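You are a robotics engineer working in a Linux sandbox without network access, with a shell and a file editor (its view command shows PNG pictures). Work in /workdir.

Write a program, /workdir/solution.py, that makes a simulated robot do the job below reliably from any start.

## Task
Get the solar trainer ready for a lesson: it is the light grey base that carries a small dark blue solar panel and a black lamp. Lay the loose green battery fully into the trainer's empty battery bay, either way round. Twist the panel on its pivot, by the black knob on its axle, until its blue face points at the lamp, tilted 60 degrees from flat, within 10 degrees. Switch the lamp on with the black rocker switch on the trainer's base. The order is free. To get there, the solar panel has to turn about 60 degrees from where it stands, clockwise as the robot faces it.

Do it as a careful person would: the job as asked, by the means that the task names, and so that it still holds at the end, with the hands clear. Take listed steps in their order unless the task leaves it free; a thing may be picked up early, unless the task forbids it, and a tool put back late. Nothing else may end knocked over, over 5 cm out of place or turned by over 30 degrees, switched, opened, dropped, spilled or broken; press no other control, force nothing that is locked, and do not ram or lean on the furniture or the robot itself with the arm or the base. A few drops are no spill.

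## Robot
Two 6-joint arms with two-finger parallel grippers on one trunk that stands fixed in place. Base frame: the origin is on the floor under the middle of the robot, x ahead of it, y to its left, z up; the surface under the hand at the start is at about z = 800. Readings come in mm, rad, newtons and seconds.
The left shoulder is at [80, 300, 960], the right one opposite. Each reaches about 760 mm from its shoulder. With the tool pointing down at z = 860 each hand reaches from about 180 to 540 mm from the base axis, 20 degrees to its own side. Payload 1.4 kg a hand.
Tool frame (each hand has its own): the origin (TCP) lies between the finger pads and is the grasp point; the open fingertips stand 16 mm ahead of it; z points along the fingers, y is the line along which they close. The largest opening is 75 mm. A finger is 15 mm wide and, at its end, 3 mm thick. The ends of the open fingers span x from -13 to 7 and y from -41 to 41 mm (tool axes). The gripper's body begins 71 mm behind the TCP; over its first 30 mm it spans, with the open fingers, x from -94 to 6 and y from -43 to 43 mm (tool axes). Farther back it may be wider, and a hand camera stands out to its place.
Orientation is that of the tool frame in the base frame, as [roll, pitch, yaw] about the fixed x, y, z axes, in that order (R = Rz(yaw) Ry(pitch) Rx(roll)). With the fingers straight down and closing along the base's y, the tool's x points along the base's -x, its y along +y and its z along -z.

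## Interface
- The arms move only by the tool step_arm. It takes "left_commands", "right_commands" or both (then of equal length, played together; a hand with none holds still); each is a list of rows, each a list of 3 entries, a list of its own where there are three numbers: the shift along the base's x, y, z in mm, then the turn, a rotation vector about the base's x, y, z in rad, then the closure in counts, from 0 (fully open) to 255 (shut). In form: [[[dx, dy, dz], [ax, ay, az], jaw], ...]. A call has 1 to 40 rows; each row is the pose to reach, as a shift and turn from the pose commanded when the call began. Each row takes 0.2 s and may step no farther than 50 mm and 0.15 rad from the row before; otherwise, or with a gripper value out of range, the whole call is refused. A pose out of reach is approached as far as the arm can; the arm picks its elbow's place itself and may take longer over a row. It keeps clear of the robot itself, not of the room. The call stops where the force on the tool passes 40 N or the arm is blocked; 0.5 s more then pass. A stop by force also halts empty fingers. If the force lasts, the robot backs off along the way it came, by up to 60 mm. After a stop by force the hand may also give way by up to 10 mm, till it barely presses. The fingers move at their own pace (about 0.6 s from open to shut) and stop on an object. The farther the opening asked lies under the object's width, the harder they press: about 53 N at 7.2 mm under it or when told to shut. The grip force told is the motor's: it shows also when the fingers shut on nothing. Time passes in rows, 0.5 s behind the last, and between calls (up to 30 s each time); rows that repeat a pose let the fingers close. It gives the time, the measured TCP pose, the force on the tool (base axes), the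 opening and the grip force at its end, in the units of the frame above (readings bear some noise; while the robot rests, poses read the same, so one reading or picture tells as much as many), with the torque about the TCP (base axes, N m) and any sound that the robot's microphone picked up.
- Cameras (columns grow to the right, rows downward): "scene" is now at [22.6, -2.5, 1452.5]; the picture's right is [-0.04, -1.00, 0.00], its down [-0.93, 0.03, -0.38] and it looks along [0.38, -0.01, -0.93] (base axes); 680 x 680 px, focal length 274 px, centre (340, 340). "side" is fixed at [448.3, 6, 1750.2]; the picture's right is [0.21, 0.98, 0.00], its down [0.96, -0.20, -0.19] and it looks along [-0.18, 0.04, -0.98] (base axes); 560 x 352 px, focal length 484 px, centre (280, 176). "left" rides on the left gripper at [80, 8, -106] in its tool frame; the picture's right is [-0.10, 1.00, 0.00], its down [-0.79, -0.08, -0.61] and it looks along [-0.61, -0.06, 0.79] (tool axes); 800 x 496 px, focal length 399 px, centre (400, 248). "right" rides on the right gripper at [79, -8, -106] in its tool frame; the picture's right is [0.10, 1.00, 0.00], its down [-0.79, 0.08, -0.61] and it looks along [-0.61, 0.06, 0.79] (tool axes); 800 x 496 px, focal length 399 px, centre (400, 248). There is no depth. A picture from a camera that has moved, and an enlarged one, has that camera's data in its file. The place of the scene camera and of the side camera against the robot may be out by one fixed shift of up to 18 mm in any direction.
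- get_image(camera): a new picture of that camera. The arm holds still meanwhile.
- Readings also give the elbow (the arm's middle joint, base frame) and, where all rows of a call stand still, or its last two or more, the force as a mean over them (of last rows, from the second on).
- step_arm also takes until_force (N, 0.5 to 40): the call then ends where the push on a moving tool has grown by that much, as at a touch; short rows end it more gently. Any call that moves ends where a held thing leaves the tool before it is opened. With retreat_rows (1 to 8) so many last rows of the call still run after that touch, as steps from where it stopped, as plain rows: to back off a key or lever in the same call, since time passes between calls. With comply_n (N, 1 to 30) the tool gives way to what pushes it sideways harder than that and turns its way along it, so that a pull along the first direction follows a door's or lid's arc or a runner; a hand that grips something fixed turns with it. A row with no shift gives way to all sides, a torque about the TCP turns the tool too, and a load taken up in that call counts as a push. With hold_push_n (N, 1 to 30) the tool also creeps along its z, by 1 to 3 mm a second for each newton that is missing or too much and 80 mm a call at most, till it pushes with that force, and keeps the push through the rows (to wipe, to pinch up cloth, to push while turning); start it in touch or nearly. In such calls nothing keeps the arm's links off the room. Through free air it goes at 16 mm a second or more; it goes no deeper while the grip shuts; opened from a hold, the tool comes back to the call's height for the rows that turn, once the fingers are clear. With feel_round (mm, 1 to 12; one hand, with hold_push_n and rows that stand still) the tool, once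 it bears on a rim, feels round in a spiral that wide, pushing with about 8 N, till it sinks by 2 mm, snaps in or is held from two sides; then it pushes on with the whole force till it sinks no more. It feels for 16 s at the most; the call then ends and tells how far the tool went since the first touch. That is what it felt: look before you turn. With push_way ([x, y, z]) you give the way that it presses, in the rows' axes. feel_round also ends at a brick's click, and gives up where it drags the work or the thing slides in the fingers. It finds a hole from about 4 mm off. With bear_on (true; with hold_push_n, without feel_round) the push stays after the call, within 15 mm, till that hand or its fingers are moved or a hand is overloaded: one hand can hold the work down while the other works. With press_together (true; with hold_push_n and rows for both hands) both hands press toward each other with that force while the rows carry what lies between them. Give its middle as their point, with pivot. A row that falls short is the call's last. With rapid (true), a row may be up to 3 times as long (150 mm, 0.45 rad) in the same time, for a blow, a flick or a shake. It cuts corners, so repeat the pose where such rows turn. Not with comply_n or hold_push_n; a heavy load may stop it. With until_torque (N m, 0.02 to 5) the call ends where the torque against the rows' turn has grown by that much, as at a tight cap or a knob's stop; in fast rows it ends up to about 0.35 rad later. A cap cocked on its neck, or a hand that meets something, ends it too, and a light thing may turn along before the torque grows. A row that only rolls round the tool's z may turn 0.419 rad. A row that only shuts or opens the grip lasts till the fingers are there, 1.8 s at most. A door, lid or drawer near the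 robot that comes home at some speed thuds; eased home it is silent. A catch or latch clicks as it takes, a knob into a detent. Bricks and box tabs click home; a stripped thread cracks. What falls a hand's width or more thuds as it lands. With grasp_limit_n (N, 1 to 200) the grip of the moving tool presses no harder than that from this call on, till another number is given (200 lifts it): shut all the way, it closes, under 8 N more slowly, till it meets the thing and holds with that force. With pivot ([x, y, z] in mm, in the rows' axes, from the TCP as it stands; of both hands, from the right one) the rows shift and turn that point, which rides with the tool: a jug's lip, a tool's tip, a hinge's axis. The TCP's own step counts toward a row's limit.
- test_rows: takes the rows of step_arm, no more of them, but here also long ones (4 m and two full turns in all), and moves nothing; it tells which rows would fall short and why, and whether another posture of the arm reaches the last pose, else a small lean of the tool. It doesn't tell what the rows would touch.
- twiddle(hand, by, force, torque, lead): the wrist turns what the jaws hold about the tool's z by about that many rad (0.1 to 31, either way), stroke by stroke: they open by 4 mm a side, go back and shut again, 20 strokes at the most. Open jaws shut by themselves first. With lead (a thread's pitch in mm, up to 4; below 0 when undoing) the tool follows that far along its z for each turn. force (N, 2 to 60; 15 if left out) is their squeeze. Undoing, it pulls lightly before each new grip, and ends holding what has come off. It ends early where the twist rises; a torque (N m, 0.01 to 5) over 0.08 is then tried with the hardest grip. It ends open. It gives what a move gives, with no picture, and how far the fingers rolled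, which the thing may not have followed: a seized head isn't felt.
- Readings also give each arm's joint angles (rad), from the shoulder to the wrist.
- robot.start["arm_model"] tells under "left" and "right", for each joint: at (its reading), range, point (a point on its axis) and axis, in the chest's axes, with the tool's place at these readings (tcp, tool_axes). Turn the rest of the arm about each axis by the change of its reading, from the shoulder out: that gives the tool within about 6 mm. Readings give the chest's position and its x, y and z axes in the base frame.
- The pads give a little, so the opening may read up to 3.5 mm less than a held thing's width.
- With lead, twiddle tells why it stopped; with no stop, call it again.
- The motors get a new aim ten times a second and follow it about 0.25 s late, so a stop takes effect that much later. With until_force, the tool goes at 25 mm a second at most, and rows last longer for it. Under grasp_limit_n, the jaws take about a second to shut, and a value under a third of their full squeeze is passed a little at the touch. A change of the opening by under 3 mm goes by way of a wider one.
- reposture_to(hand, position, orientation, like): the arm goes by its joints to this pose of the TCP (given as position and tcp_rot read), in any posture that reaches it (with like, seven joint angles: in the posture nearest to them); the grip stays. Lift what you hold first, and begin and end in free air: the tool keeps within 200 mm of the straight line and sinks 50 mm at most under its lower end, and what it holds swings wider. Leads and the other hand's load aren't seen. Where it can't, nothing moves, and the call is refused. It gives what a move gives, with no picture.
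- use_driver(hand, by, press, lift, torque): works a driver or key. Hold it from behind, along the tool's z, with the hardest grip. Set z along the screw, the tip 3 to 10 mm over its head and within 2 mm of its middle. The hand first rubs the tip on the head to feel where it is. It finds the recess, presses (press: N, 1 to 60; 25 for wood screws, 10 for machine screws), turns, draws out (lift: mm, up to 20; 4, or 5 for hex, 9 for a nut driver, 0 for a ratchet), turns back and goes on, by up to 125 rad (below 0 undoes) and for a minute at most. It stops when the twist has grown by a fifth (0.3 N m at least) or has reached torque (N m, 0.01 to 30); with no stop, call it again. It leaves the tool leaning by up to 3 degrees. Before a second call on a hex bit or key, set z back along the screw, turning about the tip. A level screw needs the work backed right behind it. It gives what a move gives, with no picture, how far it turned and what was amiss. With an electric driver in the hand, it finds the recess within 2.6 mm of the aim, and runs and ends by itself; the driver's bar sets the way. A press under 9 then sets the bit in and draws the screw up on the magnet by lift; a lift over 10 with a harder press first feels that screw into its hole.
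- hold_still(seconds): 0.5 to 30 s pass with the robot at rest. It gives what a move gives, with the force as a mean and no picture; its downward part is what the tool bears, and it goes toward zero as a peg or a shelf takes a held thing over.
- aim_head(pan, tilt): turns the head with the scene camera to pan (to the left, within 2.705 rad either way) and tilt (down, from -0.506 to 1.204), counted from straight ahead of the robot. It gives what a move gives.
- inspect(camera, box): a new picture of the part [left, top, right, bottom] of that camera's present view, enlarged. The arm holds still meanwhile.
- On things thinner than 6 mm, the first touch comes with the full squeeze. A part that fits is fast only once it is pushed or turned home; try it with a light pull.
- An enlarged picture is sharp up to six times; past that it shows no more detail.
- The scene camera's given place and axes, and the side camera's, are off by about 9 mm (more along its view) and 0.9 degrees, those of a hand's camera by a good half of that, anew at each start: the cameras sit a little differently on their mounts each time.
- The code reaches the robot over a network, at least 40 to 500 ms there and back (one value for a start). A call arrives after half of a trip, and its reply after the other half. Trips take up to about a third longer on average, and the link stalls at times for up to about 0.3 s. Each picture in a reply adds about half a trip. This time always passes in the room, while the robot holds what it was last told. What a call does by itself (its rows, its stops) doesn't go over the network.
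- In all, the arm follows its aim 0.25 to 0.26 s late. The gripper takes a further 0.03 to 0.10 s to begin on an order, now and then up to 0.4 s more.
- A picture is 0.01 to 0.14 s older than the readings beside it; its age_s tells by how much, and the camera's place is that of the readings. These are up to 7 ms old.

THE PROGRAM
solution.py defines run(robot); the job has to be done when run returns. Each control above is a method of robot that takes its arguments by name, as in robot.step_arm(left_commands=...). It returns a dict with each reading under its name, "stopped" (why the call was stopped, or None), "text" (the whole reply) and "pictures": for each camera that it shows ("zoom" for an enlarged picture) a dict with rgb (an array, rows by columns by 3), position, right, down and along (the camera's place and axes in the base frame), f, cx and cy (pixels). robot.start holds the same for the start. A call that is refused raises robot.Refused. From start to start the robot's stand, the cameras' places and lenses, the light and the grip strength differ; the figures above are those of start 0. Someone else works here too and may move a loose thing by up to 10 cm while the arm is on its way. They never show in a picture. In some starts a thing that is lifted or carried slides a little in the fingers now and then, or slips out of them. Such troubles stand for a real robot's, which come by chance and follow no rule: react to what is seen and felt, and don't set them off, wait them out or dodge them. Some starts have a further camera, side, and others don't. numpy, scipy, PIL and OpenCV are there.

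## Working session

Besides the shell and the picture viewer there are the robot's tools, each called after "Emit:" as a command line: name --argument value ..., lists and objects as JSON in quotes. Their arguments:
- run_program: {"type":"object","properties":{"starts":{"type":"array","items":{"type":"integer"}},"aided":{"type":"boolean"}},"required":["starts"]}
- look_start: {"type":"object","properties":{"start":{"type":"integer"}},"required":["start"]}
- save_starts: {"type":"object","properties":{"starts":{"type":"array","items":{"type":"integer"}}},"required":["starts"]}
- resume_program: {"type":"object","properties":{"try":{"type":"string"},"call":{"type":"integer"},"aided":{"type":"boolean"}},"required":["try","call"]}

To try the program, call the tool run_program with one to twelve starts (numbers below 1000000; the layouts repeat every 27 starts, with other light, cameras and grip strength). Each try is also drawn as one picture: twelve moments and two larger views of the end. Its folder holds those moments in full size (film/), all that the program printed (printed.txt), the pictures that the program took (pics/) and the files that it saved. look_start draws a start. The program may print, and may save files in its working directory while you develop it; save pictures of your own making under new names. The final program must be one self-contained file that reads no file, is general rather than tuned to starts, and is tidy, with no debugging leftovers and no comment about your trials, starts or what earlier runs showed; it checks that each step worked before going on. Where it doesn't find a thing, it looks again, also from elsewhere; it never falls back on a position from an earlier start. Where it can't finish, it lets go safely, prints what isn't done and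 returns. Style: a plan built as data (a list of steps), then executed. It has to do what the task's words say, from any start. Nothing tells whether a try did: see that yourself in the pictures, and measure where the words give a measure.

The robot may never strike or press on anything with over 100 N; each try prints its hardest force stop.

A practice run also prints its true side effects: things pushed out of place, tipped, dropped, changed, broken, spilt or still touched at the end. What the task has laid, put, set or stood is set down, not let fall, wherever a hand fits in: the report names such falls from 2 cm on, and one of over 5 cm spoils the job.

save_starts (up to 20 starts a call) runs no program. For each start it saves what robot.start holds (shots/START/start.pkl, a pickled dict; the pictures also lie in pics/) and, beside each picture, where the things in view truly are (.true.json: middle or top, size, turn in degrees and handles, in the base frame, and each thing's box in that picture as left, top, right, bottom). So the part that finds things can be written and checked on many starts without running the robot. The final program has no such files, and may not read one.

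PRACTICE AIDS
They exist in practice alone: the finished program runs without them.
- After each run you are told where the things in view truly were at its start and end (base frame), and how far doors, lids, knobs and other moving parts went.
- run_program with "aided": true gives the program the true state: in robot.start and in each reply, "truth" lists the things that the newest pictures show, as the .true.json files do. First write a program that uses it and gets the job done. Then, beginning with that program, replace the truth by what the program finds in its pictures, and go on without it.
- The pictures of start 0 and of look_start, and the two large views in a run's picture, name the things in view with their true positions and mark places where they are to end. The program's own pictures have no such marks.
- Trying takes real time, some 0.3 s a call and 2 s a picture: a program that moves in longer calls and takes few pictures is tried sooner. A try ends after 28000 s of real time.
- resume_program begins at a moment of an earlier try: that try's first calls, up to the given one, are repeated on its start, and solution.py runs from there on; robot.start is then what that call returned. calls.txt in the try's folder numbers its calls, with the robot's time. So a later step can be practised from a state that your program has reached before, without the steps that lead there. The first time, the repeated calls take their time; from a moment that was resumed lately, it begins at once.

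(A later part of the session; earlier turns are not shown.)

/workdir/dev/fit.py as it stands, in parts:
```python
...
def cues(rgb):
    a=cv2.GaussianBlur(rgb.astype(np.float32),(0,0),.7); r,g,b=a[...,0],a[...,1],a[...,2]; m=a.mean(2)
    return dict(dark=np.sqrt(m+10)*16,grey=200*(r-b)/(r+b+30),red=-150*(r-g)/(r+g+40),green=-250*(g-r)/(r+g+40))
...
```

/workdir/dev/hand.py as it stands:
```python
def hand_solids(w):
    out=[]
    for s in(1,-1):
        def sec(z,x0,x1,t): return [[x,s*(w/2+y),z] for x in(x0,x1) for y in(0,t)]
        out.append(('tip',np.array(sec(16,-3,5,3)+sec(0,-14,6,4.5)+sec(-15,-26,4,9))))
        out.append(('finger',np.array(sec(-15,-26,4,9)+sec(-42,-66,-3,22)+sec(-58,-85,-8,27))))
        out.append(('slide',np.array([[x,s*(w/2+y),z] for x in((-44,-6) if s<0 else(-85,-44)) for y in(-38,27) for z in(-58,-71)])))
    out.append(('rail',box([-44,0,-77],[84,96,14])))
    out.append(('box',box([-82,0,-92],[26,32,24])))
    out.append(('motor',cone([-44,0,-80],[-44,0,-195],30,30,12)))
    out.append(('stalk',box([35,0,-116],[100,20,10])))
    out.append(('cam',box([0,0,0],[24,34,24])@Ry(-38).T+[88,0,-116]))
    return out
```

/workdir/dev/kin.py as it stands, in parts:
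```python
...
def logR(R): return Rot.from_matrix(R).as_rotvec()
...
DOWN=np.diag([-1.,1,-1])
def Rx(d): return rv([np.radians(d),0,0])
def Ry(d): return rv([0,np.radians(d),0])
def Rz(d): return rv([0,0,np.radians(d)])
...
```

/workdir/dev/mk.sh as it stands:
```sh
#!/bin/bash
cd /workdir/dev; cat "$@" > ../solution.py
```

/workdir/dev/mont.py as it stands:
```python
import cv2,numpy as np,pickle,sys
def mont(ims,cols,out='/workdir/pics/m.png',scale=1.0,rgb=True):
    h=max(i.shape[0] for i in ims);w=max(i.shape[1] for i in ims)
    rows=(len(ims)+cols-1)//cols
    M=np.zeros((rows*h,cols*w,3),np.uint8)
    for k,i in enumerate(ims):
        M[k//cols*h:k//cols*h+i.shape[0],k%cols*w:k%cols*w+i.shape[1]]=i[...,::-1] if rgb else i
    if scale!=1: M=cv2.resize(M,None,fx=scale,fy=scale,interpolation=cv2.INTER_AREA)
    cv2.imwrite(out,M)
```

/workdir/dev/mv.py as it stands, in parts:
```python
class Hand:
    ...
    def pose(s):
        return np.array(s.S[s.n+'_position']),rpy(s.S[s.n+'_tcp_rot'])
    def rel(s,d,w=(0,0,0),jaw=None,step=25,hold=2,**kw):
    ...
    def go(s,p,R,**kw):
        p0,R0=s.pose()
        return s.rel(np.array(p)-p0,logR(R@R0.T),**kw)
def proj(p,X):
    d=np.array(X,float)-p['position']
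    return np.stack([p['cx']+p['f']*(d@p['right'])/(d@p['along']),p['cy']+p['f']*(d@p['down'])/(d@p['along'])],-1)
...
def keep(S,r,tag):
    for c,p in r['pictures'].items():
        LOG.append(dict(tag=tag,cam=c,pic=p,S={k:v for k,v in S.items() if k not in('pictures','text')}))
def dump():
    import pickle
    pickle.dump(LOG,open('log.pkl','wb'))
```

```bash
cd /workdir/dev
cat > exp2.py <<'E'
def ori(yaw,pitch,roll): return Rz(yaw)@Rx(roll)@Ry(-pitch)@DOWN
def run(robot):
    S=dict(robot.start); L=Hand(robot,'left',S); R=Hand(robot,'right',S)
    T={t['name']:t for t in robot.start['truth']}
    c=np.array(T['solar trainer']['centre'])*[1,1,0]+[0,0,800]
    def zoom(cam,X,h,tag):
        r=robot.get_image(camera=cam);keep(S,r,tag+'full');p=r['pictures'][cam]
        u=proj(p,X); H,W=p['rgb'].shape[:2]
        u=np.clip(u,[h,h*H/W],[W-h,H-h*H/W])
        keep(S,robot.inspect(camera=cam,box=[int(u[0]-h),int(u[1]-h*H/W),int(u[0]+h),int(u[1]+h*H/W)]),tag)
    L.go([380,300,960],ori(0,15,0))
    L.go(c+[-130,-40,130],ori(0,15,-10))
    zoom('left',c+[-35,-60,35],130,'bay')
    L.go(c+[-90,-43,80],ori(0,15,-10),jaw=170)
    zoom('left',c+[-35,-60,35],130,'bay')
    L.go(c+[-110,-43,60],ori(0,35,-10),jaw=0)
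    zoom('left',c+[-35,-60,35],130,'bay')
    L.go(c+[-110,-43,90],ori(0,20,-15),jaw=170)
    def q(): return np.array(S['left_joint angles'])[[0,1,3,4,5,6]]
    for ax in range(3):
        for d in (2,2,2,2,2,-2,-2,-2,-2,-2,-2,-2,2,2):
            p0,R0=L.pose();q0=q()
            r=L.rel(np.eye(3)[ax]*d,hold=1)
            p1,R1=L.pose()
            print('xyz'[ax],d,(p1-p0).round(1),np.degrees(logR(R1@R0.T)).round(1),((q()-q0)*1000).round(),r['left_ft_force'])
            if ax==0: keep(S,robot.get_image(camera='left'),'step')
    R.go([300,-250,900],ori(0,0,0))
    for jaw in(0,128,255):
        R.rel([0,0,0],jaw=jaw,hold=4); P,Rm=R.pose(); print(jaw,S['right_width']); zoom('right',P+Rm@[0,0,5],140,'fing')
    dump()
E
./mk.sh kin.py mv.py exp2.py
```

```text
(no output)
```

Emit:
run_program --starts '[2]' --aided true

```text
start 2: the program ran to its end; ended at 64 s after 77 calls; force stops 0; side effects: none; picture: runs/005_start2/film.png
truly, at the start (base frame, mm): green cell middle [385.0, -130.0, 807.0], turned -90.0 degrees; solar trainer right cell bay top [465.0, 87.0, 830.0], turned 90.0 degrees; solar panel middle [495.0, 190.0, 882.0], turned to 0.0 degrees (shut 0.0, open 80.0); solar trainer lamp switch middle [539.0, 20.0, 835.0], turned to -7.0 degrees (shut -7.0, open 7.0); distance sensor middle [478.0, 358.0, 811.0], turned 89.0 degrees; servo middle [481.0, 426.0, 825.0], turned 92.0 degrees; rover kit tray middle [490.0, 470.0, 815.0], turned 90.0 degrees; solar trainer middle [500.0, 130.0, 896.0], turned 90.0 degrees; motor driver module middle [468.0, 490.0, 809.0], turned 91.0 degrees; robot wheel middle [542.0, 454.0, 816.0], turned 89.0 degrees; red cell middle [465.0, 53.0, 837.0], turned -90.0 degrees; small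 motor middle [554.0, 514.0, 812.0], turned 90.0 degrees; small motor middle [553.0, 553.0, 812.0], turned 90.0 degrees; balance pan middle [679.0, -330.0, 893.0], turned 90.0 degrees; lab balance side door middle [680.0, -229.0, 992.0], slid to 0.0 (shut 0.0, open 108.0)
truly, at the end (base frame, mm): green cell middle [385.0, -130.0, 807.0], turned -90.0 degrees; solar trainer right cell bay top [465.0, 87.0, 830.0], turned 90.0 degrees; solar panel middle [495.0, 190.0, 882.0], turned to 0.0 degrees (shut 0.0, open 80.0); solar trainer lamp switch middle [539.0, 20.0, 835.0], turned to -7.0 degrees (shut -7.0, open 7.0); red cell middle [465.0, 53.0, 837.0], turned -90.0 degrees; solar trainer middle [500.0, 130.0, 896.0], turned 90.0 degrees; distance sensor middle [478.0, 358.0, 811.0], turned 89.0 degrees; servo middle [481.0, 426.0, 825.0], turned 92.0 degrees; balance pan middle [679.0, -330.0, 893.0], turned 90.0 degrees; lab balance side door middle [680.0, -229.0, 992.0], slid to 0.0 (shut 0.0, open 108.0); rover kit tray middle [490.0, 470.0, 815.0], turned 90.0 degrees; motor driver module middle [468.0, 490.0, 809.0], turned 91.0 degrees; stepper motor middle [740.0, -130.0, 828.0], turned 105.0 degrees; purple cell middle [817.0, 92.0, 837.0], turned -90.0 degrees; purple cell middle [817.0, 124.0, 837.0], turned -90.0 degrees
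truly, parts that move: solar panel turns from 0 (shut) to 80 (open) degrees: 0 at the start, 0 to 0 on the way, 0 at the end; solar trainer lamp switch turns from -7 (shut) to 7 (open) degrees: -7 at the start, -7 to -7 on the way, -7 at the end; lab balance side door slides from 0 (shut) to 108 (open) mm: 0 at the start, 0 to 0 on the way, 0 at the end
] [3.1, -1.6, -0.1]
x -2 [-2.1 -0.4  0.3] [-0.  -0.  -0.1] [ 3. -7.  5.  0.  2.  2.] [2.9, -1.3, 0.4]
x 2 [ 0.2  0.3 -0.1] [-0.   0.1  0.1] [-1.  0.  0.  0.  0.  0.] [0.7, 0.6, -0.3]
x 2 [ 0.   0.4 -0.3] [0. 0. 0.] [-2.  0.  0.  0. -2.  0.] [-1.8, 0.9, -1.5]
y 2 [0.7 0.9 0.3] [ 0.  -0.1  0.1] [-2.  0.  0.  0.  0. -2.] [-0.6, -0.4, -0.1]
y 2 [0.2 0.4 0. ] [0.  0.  0.1] [-2.  0.  0.  0.  0.  0.] [0.0, -1.7, -0.1]
y 2 [ 1.3  2.3 -0.1] [0.1 0.  0. ] [-7.  0.  0.  0.  0. -5.] [1.1, -1.5, -1.3]
y 2 [0.5 1.1 0.3] [ 0.  -0.1 -0. ] [-1.  0.  2.  0.  0. -3.] [3.1, -2.8, 0.3]
y 2 [ 0.5  2.3 -0.3] [-0.  -0.   0.1] [-7. -2.  1.  0. -1. -6.] [2.6, -2.8, -0.2]
y -2 [-0.3 -0.4 -0.1] [ 0.   0.  -0.1] [1. 0. 0. 0. 0. 2.] [1.2, -1.3, -1.0]
y -2 [-0.6 -1.4  0.3] [ 0.1  0.  -0.2] [6. 0. 0. 0. 0. 0.] [2.7, -0.9, 0.1]
y -2 [-0.1 -0.4  0.1] [-0.1 -0.  -0. ] [0. 0. 0. 0. 0. 2.] [0.1, -0.4, -0.5]
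y -2 [-0.9 -1.7  0.1] [-0.   0.1  0. ] [3. 0. 0. 0. 0. 2.] [-1.8, 1.4, -1.7]
y -2 [-0.8 -2.2  0.2] [-0.2 -0.1 -0.1] [ 7.  0. -3.  0.  1.  5.] [-2.8, 2.7, -1.2]
y -2 [ 1.5 -3.1  2.6] [-0.3 -0.3 -0.1] [ 5.  0. -7.  0.  0.  5.] [-0.8, 1.5, -0.3]
y -2 [-0.2 -1.8  0.8] [-0.  -0.1  0. ] [ 4.  2. -4.  0.  0.  4.] [-3.3, 2.2, -1.0]
y 2 [0.3 0.4 0.1] [ 0.  -0.1  0.1] [-2.  0.  0.  0.  0.  0.] [-2.4, 1.5, 0.4]
y 2 [ 0.8  1.  -0.2] [-0.1 -0.   0.1] [-2. -2.  0.  0.  0.  0.] [0.5, -0.6, 0.5]
z 2 [-0.2  0.1  0.1] [-0.   0.1 -0. ] [0. 0. 0. 0. 0. 0.] [-0.3, -0.4, -0.4]
z 2 [-1.4  0.9 -0.4] [0.2 0.4 0.1] [-1.  0.  0.  9.  0. -2.] [-1.5, 1.4, -2.2]
z 2 [ 0.2 -0.3  1.3] [ 0.1  0.1 -0.1] [ 0.  0. -5.  7.  0.  0.] [-1.3, 0.0, -2.4]
z 2 [-0.5  0.5  1.1] [0.  0.2 0. ] [ 0.  0. -7. 10.  0.  0.] [-1.3, 0.1, -2.9]
z 2 [-0.1  0.   1. ] [0.1 0.1 0. ] [ 0.  0. -3.  5.  0.  0.] [-0.7, -0.2, -2.1]
z -2 [-0.1 -0.2  0. ] [-0.  -0.  -0.1] [1. 0. 0. 0. 0. 0.] [0.6, 0.2, -1.5]
z -2 [0.4 0.  0. ] [-0.  -0.1  0.2] [-1.  0.  1. -1.  0.  0.] [-0.1, -0.9, 0.1]
z -2 [ 0.9 -0.7  0.1] [-0.2 -0.4 -0.1] [ 1.  0.  0. -7.  0.  0.] [1.4, -0.2, -0.1]
z -2 [ 0.7 -0.5 -1. ] [-0.1 -0.2  0. ] [ 0.  0.  6. -9.  0.  0.] [0.8, -0.5, 1.3]
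z -2 [-0.4  0.2 -1.2] [-0.  -0.1  0. ] [ 0.  0.  5. -9.  0.  2.] [1.3, -1.2, 1.3]
z -2 [ 0.7 -0.2 -1. ] [-0.1 -0.2  0.1] [ 0.  0.  5. -9.  0.  0.] [1.6, -1.5, 1.0]
z -2 [ 0.4 -0.2 -0.2] [-0.1 -0.1 -0. ] [ 0.  0.  0. -3.  0.  0.] [-0.2, -0.6, 1.6]
z 2 [0. 0. 0.] [-0.   0.1 -0.1] [0. 0. 0. 0. 0. 0.] [-0.3, -0.8, 0.1]
z 2 [0.  0.1 0.1] [0. 0. 0.] [-1.  0.  0.  2.  0. -2.] [-1.4, 0.0, 0.0]
0 74.9
128 36.9
255 0.0
```

```bash
cd /workdir/dev && head -13 ../runs/005_start2/printed.txt; python3 -c "
from mont import *
L=pickle.load(open('../runs/005_start2/log.pkl','rb'))
mont([l['pic']['rgb'] for l in L if l['tag']=='bay']+[l['pic']['rgb'] for l in L if l['tag']=='fing'],2)
"
```

```text
x 2 [ 2.5 -0.3 -0.7] [ 0.  -0.1  0.1] [-3.  9. -9.  0.  0.  0.] [-5.3, 1.6, -0.9]
x 2 [2.  0.7 0. ] [-0.1 -0.   0.1] [-4.  4. -5.  0. -2. -2.] [-3.8, 0.8, -0.3]
x 2 [ 1.9 -0.5 -0.2] [0.1 0.  0. ] [-2.  7. -9.  1.  0. -2.] [-3.8, 2.0, -0.7]
x 2 [1.6 0.4 0.1] [-0.1 -0.1 -0. ] [-3.  5. -5.  0. -2. -3.] [-4.0, 0.7, -1.1]
x 2 [ 2.6 -0.7  0.2] [0. 0. 0.] [  0.   7. -12.   2.   0.   0.] [-4.4, 1.0, 0.0]
x -2 [0.  0.  0.2] [0. 0. 0.] [0. 0. 0. 0. 0. 0.] [-1.9, 0.3, 0.3]
x -2 [-0.2 -0.2  0.1] [0. 0. 0.] [0. 0. 0. 2. 0. 0.] [0.9, -1.3, 0.1]
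x -2 [-2.1  0.4 -2. ] [ 0.1  0.3 -0.1] [2. 0. 7. 0. 0. 0.] [2.7, -0.9, 0.1]
x -2 [-3.2  0.5 -2.5] [ 0.3  0.4 -0.1] [ 3. -2.  8.  0.  0.  0.] [4.4, -1.0, 0.6]
x -2 [-2.4  0.9  0.3] [ 0.1 -0.1 -0.1] [ 0. -7. 11.  0.  0.  0.] [4.8, -2.0, -0.3]
x -2 [-2.2  0.7  0.2] [-0.   0.1  0. ] [ 2. -7.  9.  0.  0.  1.] [3.1, -1.6, -0.1]
x -2 [-2.1 -0.4  0.3] [-0.  -0.  -0.1] [ 3. -7.  5.  0.  2.  2.] [2.9, -1.3, 0.4]
x 2 [ 0.2  0.3 -0.1] [-0.   0.1  0.1] [-1.  0.  0.  0.  0.  0.] [0.7, 0.6, -0.3]
```

View /workdir/pics/m.png

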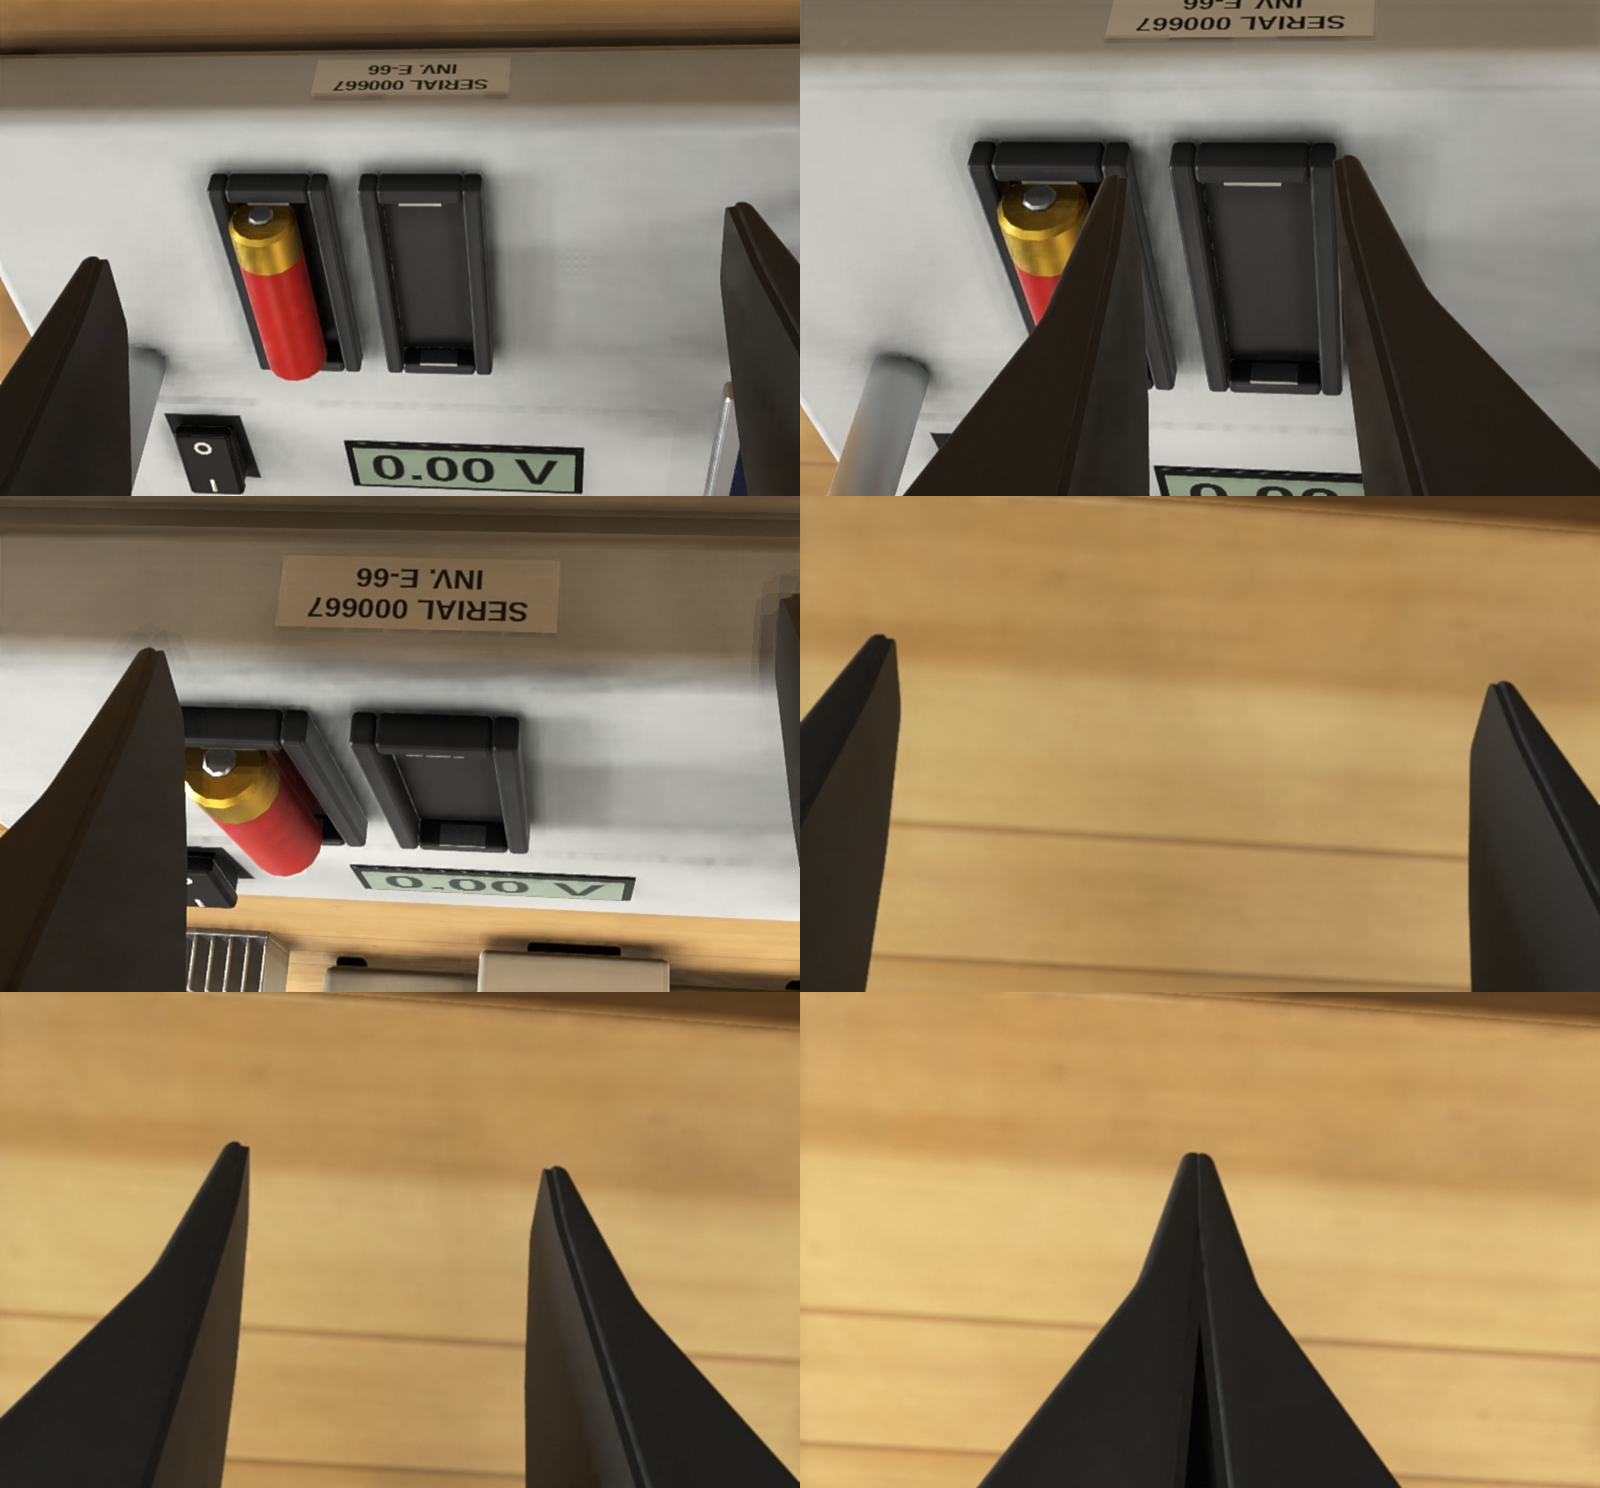

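```bash
cd /workdir/dev && cat > p1_vision.py <<'E'
# ---------------------------------------------------------------- geometry

X_AXIS, Y_AXIS, Z_AXIS = np.eye(3)


def unit(v):
    v = np.asarray(v, float)
    return v / np.maximum(np.linalg.norm(v, axis=-1, keepdims=True), 1e-12)


def turn(rotvec):
    return Rotation.from_rotvec(rotvec).as_matrix()


def about(axis, degrees):
    return turn(np.radians(degrees) * np.asarray(axis, float))


def rotvec_of(matrix):
    return Rotation.from_matrix(matrix).as_rotvec()


class Pose:
    """A rigid placement: calling it maps local points to the outer frame."""

    def __init__(self, p=(0, 0, 0), R=np.eye(3)):
        self.p, self.R = np.array(p, float), R

    def __call__(self, points):
        return np.asarray(points, float) @ self.R.T + self.p

    def __matmul__(self, other):
        return Pose(self(other.p), self.R @ other.R)

    def inverse(self):
        return Pose(-self.p @ self.R, self.R.T)

    def shifted(self, shift):
        return Pose(self.p + shift, self.R)

    def nudged(self, change, centre=None):
        """Shifted by change[:3] and turned by the rotation vector change[3:] about a centre."""
        centre = self.p if centre is None else centre
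        spin = turn(change[3:6])
        return Pose(centre + spin @ (self.p - centre) + change[:3], spin @ self.R)


def box(centre, size):
    return np.array(list(product((-.5, .5), repeat=3))) * size + centre


def rounded_box(centre, size, bevel):
    return np.vstack([box(centre, np.array(size) - 2 * bevel * (1 - axis)) for axis in np.eye(3)])


def cone(a, b, radius_a, radius_b, sides=24):
    a, b = np.array(a, float), np.array(b, float)
    w = unit(b - a)
    u = unit(np.cross(w, Z_AXIS if abs(w[2]) < .9 else X_AXIS))
    angle = np.arange(sides) * 2 * np.pi / sides
    ring = np.outer(np.cos(angle), u) + np.outer(np.sin(angle), np.cross(w, u))
    return np.vstack([a + radius_a * ring, b + radius_b * ring])


class Solid:
    """A convex body, with points spread along its edges.

    cue names the picture channel in which its outline shows (None: it only hides things).
    joints lists the normals of faces at which it goes on into another body.
    """

    def __init__(self, name, vertices, cue=None, joints=(), spacing=1.5):
        self.name, self.cue = name, cue
        hull = ConvexHull(vertices)
        faces = hull.equations
        self.planes = faces[np.unique(faces.round(4), axis=0, return_index=True)[1]]
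        samples = []
        for f, (corners, neighbours) in enumerate(zip(hull.simplices, hull.neighbors)):
            for k, g in enumerate(neighbours):
                if g > f and faces[f, :3] @ faces[g, :3] < .99999:
                    a, b = vertices[np.delete(corners, k)]
                    count = max(1, int(np.linalg.norm(b - a) / spacing))
                    samples += [(a + (b - a) * (i + .5) / count, unit(b - a), faces[f, :3], faces[g, :3])
                                for i in range(count)]
        samples = np.array(samples)
        self.points, self.tangents, self.normals = samples[:, 0], samples[:, 1], samples[:, 2:]
        self.at_joint = np.zeros(self.normals.shape[:2], bool)
        for normal in joints:
            self.at_joint |= self.normals @ normal > .999

    def outline(self, eye):
        """The indices of the edge points on its outline, and the outward direction at each."""
        facing = (np.einsum('ijk,ik->ij', self.normals, eye - self.points) > 0) & ~self.at_joint
        index = np.flatnonzero(facing[:, 0] != facing[:, 1])
        normals, joint = self.normals[index], self.at_joint[index]
        share = np.where(joint.any(1, keepdims=True), joint, True)
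        return index, (normals * share[..., None]).sum(1)

    def entry(self, eye, points, margin):
        """How far along each ray from the eye (1 at its point) this body begins; inf for a miss."""
        slope = (points - eye) @ self.planes[:, :3].T
        t = (margin - self.planes[:, :3] @ eye - self.planes[:, 3]) / np.where(abs(slope) < 1e-9, 1e-9, slope)
        enter = np.where(slope < 0, t, -np.inf).max(1)
        leave = np.where(slope >= 0, t, np.inf).min(1)
        return np.where((enter < leave) & (leave > 0), enter, np.inf)

    def distance(self, points):
        return (points @ self.planes[:, :3].T + self.planes[:, 3]).max(1)


# ---------------------------------------------------------------- fitting outlines to pictures

class Picture:
    """A picture with its lens, and channels that rise across the outline of each kind of part."""

    def __init__(self, data):
        self.rgb = data['rgb']
        self.f = float(data['f'])
        self.centre = np.array([data['cx'], data['cy']]) - .5
        self.size = np.array(self.rgb.shape[1::-1])
        axes = np.array([data['right'], data['down'], data['along']]).T
        self.told = Pose(data['position'], Rotation.from_matrix(axes).as_matrix())
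        r, g, b = cv2.split(cv2.GaussianBlur(self.rgb.astype(np.float32), (0, 0), .8))
        dark = 16 * np.sqrt((r + g + b) / 3 + 10)
        self.cues = {'dark': dark, 'finger': dark, 'face': dark,
                     'grey': 200 * (r - b) / (r + b + 30),
                     'green': 200 * (r - g) / (r + g + 30)}

    def pixels(self, camera, points):
        local = (points - camera.p) @ camera.R
        return self.centre + self.f * local[..., :2] / np.maximum(local[..., 2:], 1e-3)

    def on_level(self, camera, pixels, height):
        """Where the rays through these pixels meet the level z = height."""
        flat = (np.asarray(pixels, float) - self.centre) / self.f
        rays = np.concatenate([flat, np.ones_like(flat[..., :1])], -1) @ camera.R.T
        return camera.p + rays * (height - camera.p[2]) / np.minimum(rays[..., 2:], -1e-6)

    def outlines(self, camera, parts, cues):
        """For each part with one of these cues: its number, unhidden outline points and their normals."""
        found = []
        for number, (solid, pose) in enumerate(parts):
            if solid.cue not in cues:
                continue
            index, outward = solid.outline(pose.inverse()(camera.p))
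            if solid.cue == 'finger':
                free = ~solid.at_joint[index].any(1)
                index, outward = index[free], outward[free]
            points = pose(solid.points[index])
            spots = self.pixels(camera, points)
            keep = ((points - camera.p) @ camera.R[:, 2] > 20) & (spots > 5).all(1) & (spots < self.size - 6).all(1)
            for other, other_pose in parts:
                if other.name != solid.name and other.name not in RESTS_ON.get(solid.name, ()) and keep.any():
                    into = other_pose.inverse()
                    depth = other.entry(into(camera.p), into(points), 1.5)
                    keep &= depth > (1e6 if other.cue == solid.cue == 'dark' else 1)
            along = unit(self.pixels(camera, points + .1 * solid.tangents[index] @ pose.R.T) - spots)
            normals = along[:, ::-1] * [1, -1]
            side = ((self.pixels(camera, points + .1 * outward @ pose.R.T) - spots) * normals).sum(1)
            if keep.any():
                found.append((number, solid.points[index[keep]], (normals * np.sign(side)[:, None])[keep]))
        return found

    def edges(self, cue, spots, normals, reach):
        """The offset and strength of the best rising edge along each normal."""
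        steps = np.arange(-reach - 1.5, reach + 1.6, .5)
        profile = 0
        for aside in (-1.2, 0, 1.2):
            grid = (spots + aside * normals[:, ::-1] * [1, -1])[:, None] + steps[None, :, None] * normals[:, None]
            profile = profile + cv2.remap(self.cues[cue], grid.astype(np.float32), None, cv2.INTER_LINEAR,
                                          borderMode=cv2.BORDER_REPLICATE) / 3
        slope = profile[:, 2:] - profile[:, :-2]
        before, here, after, steps = slope[:, :-2], slope[:, 1:-1], slope[:, 2:], steps[2:-2]
        peaks = np.where((here >= before) & (here > after), here, 0)
        best = np.arange(len(spots)), (peaks * np.exp(-.5 * (steps / reach) ** 2)).argmax(1)
        bend = np.minimum(before[best] - 2 * here[best] + after[best], -1e-6)
        return steps[best[1]] + .5 * np.clip(.5 * (before[best] - after[best]) / bend, -1, 1), peaks[best]

    def best_shifts(self, camera, parts, cues, reach, count):
        """The shifts in the picture, in pixels, at which the outlines match best."""
        step = max(1.5, reach / 20)
        line = np.arange(-reach, reach + step / 2, step)
        shifts = np.stack(np.meshgrid(line, line), -1).reshape(-1, 2)
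        score, slopes = np.zeros(len(shifts), np.float32), {}
        for number, points, normals in self.outlines(camera, parts, cues):
            solid, pose = parts[number]
            if solid.cue not in slopes:
                blurred = cv2.GaussianBlur(self.cues[solid.cue], (0, 0), step)
                slopes[solid.cue] = np.stack(np.gradient(blurred)[::-1], -1) * step
            spots = np.rint(self.pixels(camera, pose(points[::2]))[:, None] + shifts).astype(int).clip(0, self.size - 1)
            rise = (slopes[solid.cue][spots[..., 1], spots[..., 0]] * normals[::2, None]).sum(2)
            score += rise.clip(-10, 20).sum(0)
        grid = score.reshape(len(line), -1)
        peaks = np.flatnonzero(grid == cv2.dilate(grid, np.ones((3, 3))))
        return shifts[peaks[np.argsort(-score[peaks])[:count]]]


Fit = namedtuple('Fit', 'values share count')


def fit_outlines(picture, scene, start, spread, cues, reaches=(12, 8, 5, 3, 2)):
    """Adjusts the values of scene(values) -> (camera, parts) until the outlines lie on the picture's edges.

    The values are expected near zero, each within its spread. The result tells the share and
    the count of the outline points that found an edge.
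    """
    values, spread = np.array(start, float), np.array(spread, float)
    for reach in (*reaches, 3):
        camera, parts = scene(values)
        seen = picture.outlines(camera, parts, cues)
        if not seen:
            return Fit(values, 0., 0)

        def place(v):
            eye, moved = scene(v)
            points = np.vstack([moved[number][1](local) for number, local, _ in seen])
            return picture.pixels(eye, points), picture.f / np.linalg.norm(points - eye.p, axis=1)

        spots, per_mm = place(values)
        normals = np.vstack([n for _, _, n in seen])
        kinds = np.concatenate([[parts[number][0].cue] * len(local) for number, local, _ in seen])
        offset, strength = np.zeros((2, len(spots)))
        for cue in set(kinds):
            own = kinds == cue
            offset[own], strength[own] = picture.edges(cue, spots[own], normals[own], reach)
        noise = np.maximum(.5, .25 * per_mm)
        agree = (abs(offset) < 2.5 * noise) & (strength > 4)
        noise = np.maximum(noise, reach / 4)
        trust = np.clip((strength - 2) / 6, 0, 1) * np.where(kinds == 'grey', .3, 1) / 5
        slopes = np.stack([((place(values + step)[0] - spots) * normals).sum(1) / step.sum()
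                           for step in np.diag(spread * 1e-3)], 1)
        change = np.zeros(len(values))
        for _ in range(5):
            weight = trust / (noise * (1 + ((offset - slopes @ change) / noise) ** 2 / 2)) ** 2
            change = np.linalg.solve(slopes.T @ (slopes * weight[:, None]) + np.diag(spread ** -2),
                                     slopes.T @ (weight * offset) - values / spread ** 2)
        values = values + change
    return Fit(values, float(agree.mean()), int(agree.sum()))


E
cat > p0_head.py <<'E'
from collections import namedtuple
from itertools import product

import cv2
import numpy as np
from scipy.spatial import ConvexHull
from scipy.spatial.transform import Rotation

E
cat > tools.py <<'E'
import pickle,json,glob
from mont import mont
def draw(pic,camera,parts,cues,im=None,col=(255,0,255)):
    im=pic.rgb.copy() if im is None else im
    for k,P,n in pic.outlines(camera,parts,cues):
        for u in pic.pixels(camera,parts[k][1](P)): cv2.circle(im,(int(round(u[0])),int(round(u[1]))),0,col,-1)
    return im
def read_pose(S,h): return Pose(S[h+'_position'],Rotation.from_euler('xyz',S[h+'_tcp_rot']).as_matrix())
E
cat > fing.py <<'E'
for f in('p0_head.py','p1_vision.py','tools.py'): exec(open(f).read())
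L=pickle.load(open('../runs/005_start2/log.pkl','rb'))
F=[l for l in L if l['tag']=='fing']
# corners picked in the open and the half open picture, triangulated in tool axes
pts={'apexL':[(878-800,634-496),(233,1142-992)],'padL':[(895-800,640-496),(249,1147-992)],'apexR':[(1504-800,681-496),(556,1166-992)],'padR':[(1487-800,686-496),(541,1170-992)],'inR':[(1471-800,752-496),(530,1235-992)]}
def tri(obs):
    A=[];b=[]
    for l,u,s in obs:
        pic=Picture(l['pic']);cam=read_pose(l['S'],'right').inverse()@pic.told
        d=unit(cam.R@np.r_[(np.array(u)-pic.centre)/pic.f,1]);o=cam.p-[0,s*l['S']['right_width']/2,0]
        M=np.eye(3)-np.outer(d,d);A.append(M);b.append(M@o)
    return np.linalg.lstsq(np.vstack(A),np.concatenate(b),rcond=None)[0].round(1)
for k,(a,b) in pts.items(): print(k,tri([(F[0],a,1 if 'R' in k else -1),(F[1],b,1 if 'R' in k else -1)]))
print('kinkL',tri([(F[1],(152,1270-992),-1),(F[2],(1139-800,1285-992),-1)]),'kinkR',tri([(F[1],(637,1300-992),1),(F[2],(1260-800,1290-992),1)]))
mont([l['pic']['rgb'] for l in L if l['tag']=='fingfull'][::1][:2],2)
E
python3 fing.py
```

```text
apexL [ 5.4 -3.1 15.6]
padL [ 4.6 -1.2 15.9]
apexR [ 6.1  0.4 15.4]
padR [ 4.4 -1.1 16.8]
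inR [-5.2 -1.  15.9]
kinkL [ 10.3  -6.9 -18. ] kinkR [  7.9   5.6 -13.9]
```

View /workdir/pics/m.png

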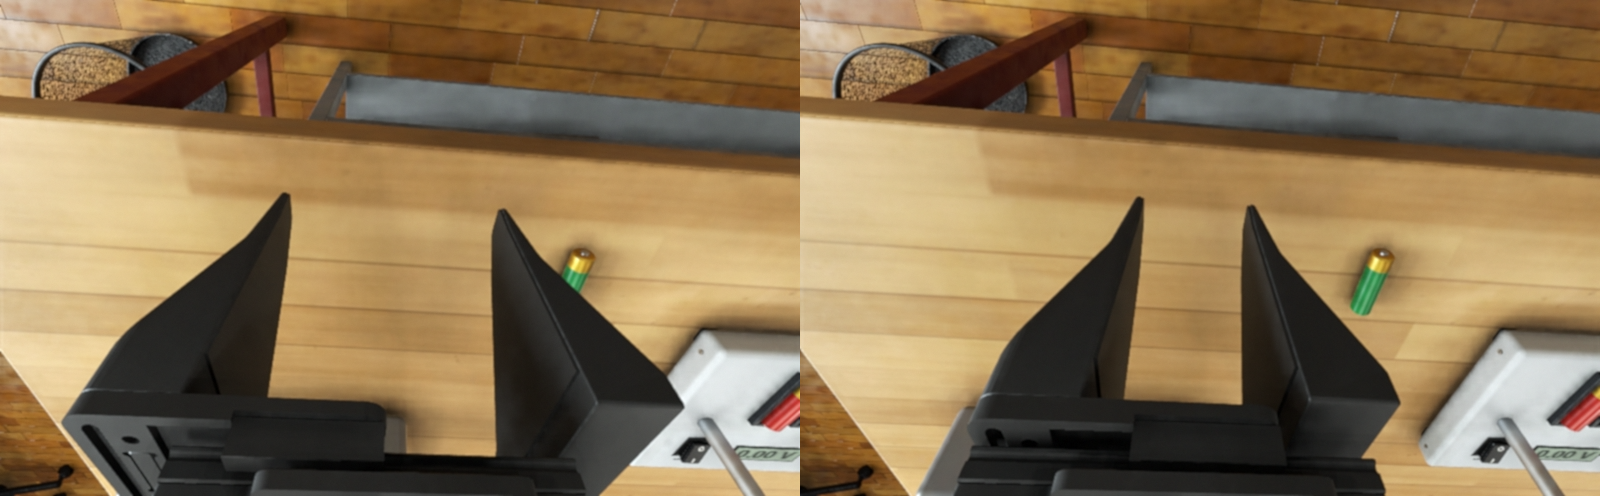

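```bash
cd /workdir/dev && cat > fing2.py <<'E'
for f in('p0_head.py','p1_vision.py','tools.py'): exec(open(f).read())
from scipy.optimize import least_squares
RESTS_ON={}
G=dict(a0=-5,a1=4.5,at=2,bz=14,b1=6,bt=2.8,cz=-14,c0=-30,c1=7,ct=6,dz=-48,d0=-62,d1=3,dt=22)
def verts(g,s):
    g=type('g',(),g)
    sec=lambda z,x0,x1,t:[[x,s*y,z] for x,y in((x0,0),(x1,0),(x1,t),(x0,min(t,2)))]
    b0=g.a0+(g.c0-g.a0)*(16-g.bz)/(16-g.cz)-.05
    return [np.array(sec(16,g.a0,g.a1,g.at)+sec(g.bz,b0,g.b1,g.bt)+sec(g.cz,g.c0,g.c1,g.ct)),np.array(sec(g.cz,g.c0,g.c1,g.ct)+sec(g.dz,g.d0,g.d1,g.dt))]
def solids(g): return [(s,Solid('finger%d'%s,V,'finger',joints=[-Z_AXIS] if i==0 else [Z_AXIS,-Z_AXIS],spacing=1 if i==0 else 2.5)) for s in(1,-1) for i,V in enumerate(verts(g,s))]
def parts(so,w): return [(q,Pose([0,s*w/2,0])) for s,q in so]
groups=[]
L=pickle.load(open('../runs/005_start2/log.pkl','rb'))
groups.append([(Picture(l['pic']),l['S']['right_width'],read_pose(l['S'],'right')) for l in L if l['tag'].startswith('fing') and l['S']['right_width']>5])
for s in range(0,40):
    d=pickle.load(open(f'../shots/{s}/start.pkl','rb'))
    groups.append([(Picture(d['pictures']['right']),d['right_width'],read_pose(d,'right'))])
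    for k in('grey','green'): del groups[-1][0][0].cues[k]
nom=[g[0][2].inverse()@g[0][0].told for g in groups]
print(np.std([n.p for n in nom],0),np.mean([n.p for n in nom],0))
spread=np.array([3,3,3,.006,.006,.006]); vals=[]
so=solids(G)
for g,n in zip(groups,nom):
    pic,w,_=g[0]; P=parts(so,w)
    fits=[fit_outlines(pic,lambda v:(n.nudged(v),P),np.r_[-n.R[:,:2]@sh*140/pic.f,0,0,0],spread,('finger',)) for sh in pic.best_shifts(n,P,('finger',),30,2)]
    vals.append(max(fits,key=lambda f:f.count).values)
vals=np.array(vals); keys=list(G); g0=np.array([G[k] for k in keys],float)
for reach in(8,8,5,3,3,2,2):
    so=solids(G); x=np.array([G[k] for k in keys],float); A=[];B=[]; nk=len(keys)
    H=np.zeros((nk+6*len(groups),)*2); b=np.zeros(len(H))
    V0=[v for s in(1,-1) for v in verts(G,s)]; dV=[[v-v0 for v,v0 in zip([v for s in(1,-1) for v in verts({**G,k:G[k]+1},s)],V0)] for k in keys]
    for gi,(g,n) in enumerate(zip(groups,nom)):
        for pic,w,_ in g:
            cam=n.nudged(vals[gi]);P=parts(so,w)
            for k,loc,nr in pic.outlines(cam,P,('finger',)):
                V=V0[k]; I,Jx=np.triu_indices(len(V),1); E=V[Jx]-V[I]; t=((loc[:,None]-V[I])*E).sum(2)/(E*E).sum(1); dist=np.linalg.norm(V[I]+t.clip(0,1)[...,None]*E-loc[:,None],axis=2); e=dist.argmin(1); t=t[np.arange(len(e)),e][:,None]
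                X=P[k][1](loc);u=pic.pixels(cam,X); off,st=pic.edges('finger',u,nr,reach*pic.f/399)
                J=np.zeros((len(u),nk+6))
                for j in range(nk): J[:,j]=((pic.pixels(cam,X+.01*(dV[j][k][I[e]]*(1-t)+dV[j][k][Jx[e]]*t))-u)*nr).sum(1)*100
                for j in range(6): J[:,nk+j]=((pic.pixels(n.nudged(vals[gi]+np.eye(6)[j]*1e-4),X)-u)*nr).sum(1)*1e4
                s=max(.5,reach/4)*pic.f/399; W=(st>4)/s**2/(1+(off/s)**2/2)**2/5
                ix=np.r_[:nk,nk+6*gi:nk+6*gi+6]; H[np.ix_(ix,ix)]+=J.T@(J*W[:,None]); b[ix]+=J.T@(W*off)
    pr=np.r_[np.full(nk,1/3.**2),np.tile(spread**-2.,len(groups))]
    d=np.linalg.solve(H+np.diag(pr),b-pr*np.r_[x-g0,vals.ravel()]); G=dict(zip(keys,x+d[:nk])); vals=vals+d[nk:].reshape(-1,6)
print({k:round(float(v),1) for k,v in G.items()})
print('mean',vals.mean(0).round(4),'sd',vals.std(0).round(4))
so=solids(G)
print([round(fit_outlines(g[0][0],lambda v:(n.nudged(v),parts(so,g[0][1])),v,spread,('finger',),(2,)).share,2) for g,n,v in zip(groups,nom,vals)])
mont([draw(p,nom[0].nudged(vals[0]),parts(so,w),('finger',)) for p,w,_ in groups[0][:2]],2)
E
time python3 fing2.py
```

```text
[0.66959843 0.63662295 0.35322828] [  79.53890038   -7.82143972 -107.31942286]
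{'a0': -7.2, 'a1': 3.8, 'at': 2.0, 'bz': 14.2, 'b1': 6.0, 'bt': 2.1, 'cz': -12.6, 'c0': -28.1, 'c1': 6.4, 'ct': 6.6, 'dz': -52.8, 'd0': -54.8, 'd1': 8.1, 'dt': 21.4}
mean [-2.6040e-01 -7.8100e-01  1.2193e+00  8.0000e-04  4.0000e-04  9.0000e-04] sd [3.8141e+00 2.6757e+00 4.1198e+00 4.7000e-03 4.8000e-03 3.3000e-03]
[0.94, 0.95, 0.95, 0.94, 0.94, 0.95, 0.95, 0.52, 0.95, 0.95, 0.94, 0.96, 0.95, 0.95, 0.97, 0.94, 0.95, 0.96, 0.95, 0.95, 0.94, 0.95, 0.95, 0.94, 0.97, 0.95, 0.93, 0.94, 0.94, 0.94, 0.95, 0.94, 0.95, 0.95, 0.95, 0.95, 0.96, 0.94, 0.96, 0.96, 0.48]
real	0m4.076s
user	0m3.707s
sys	0m0.450s
```

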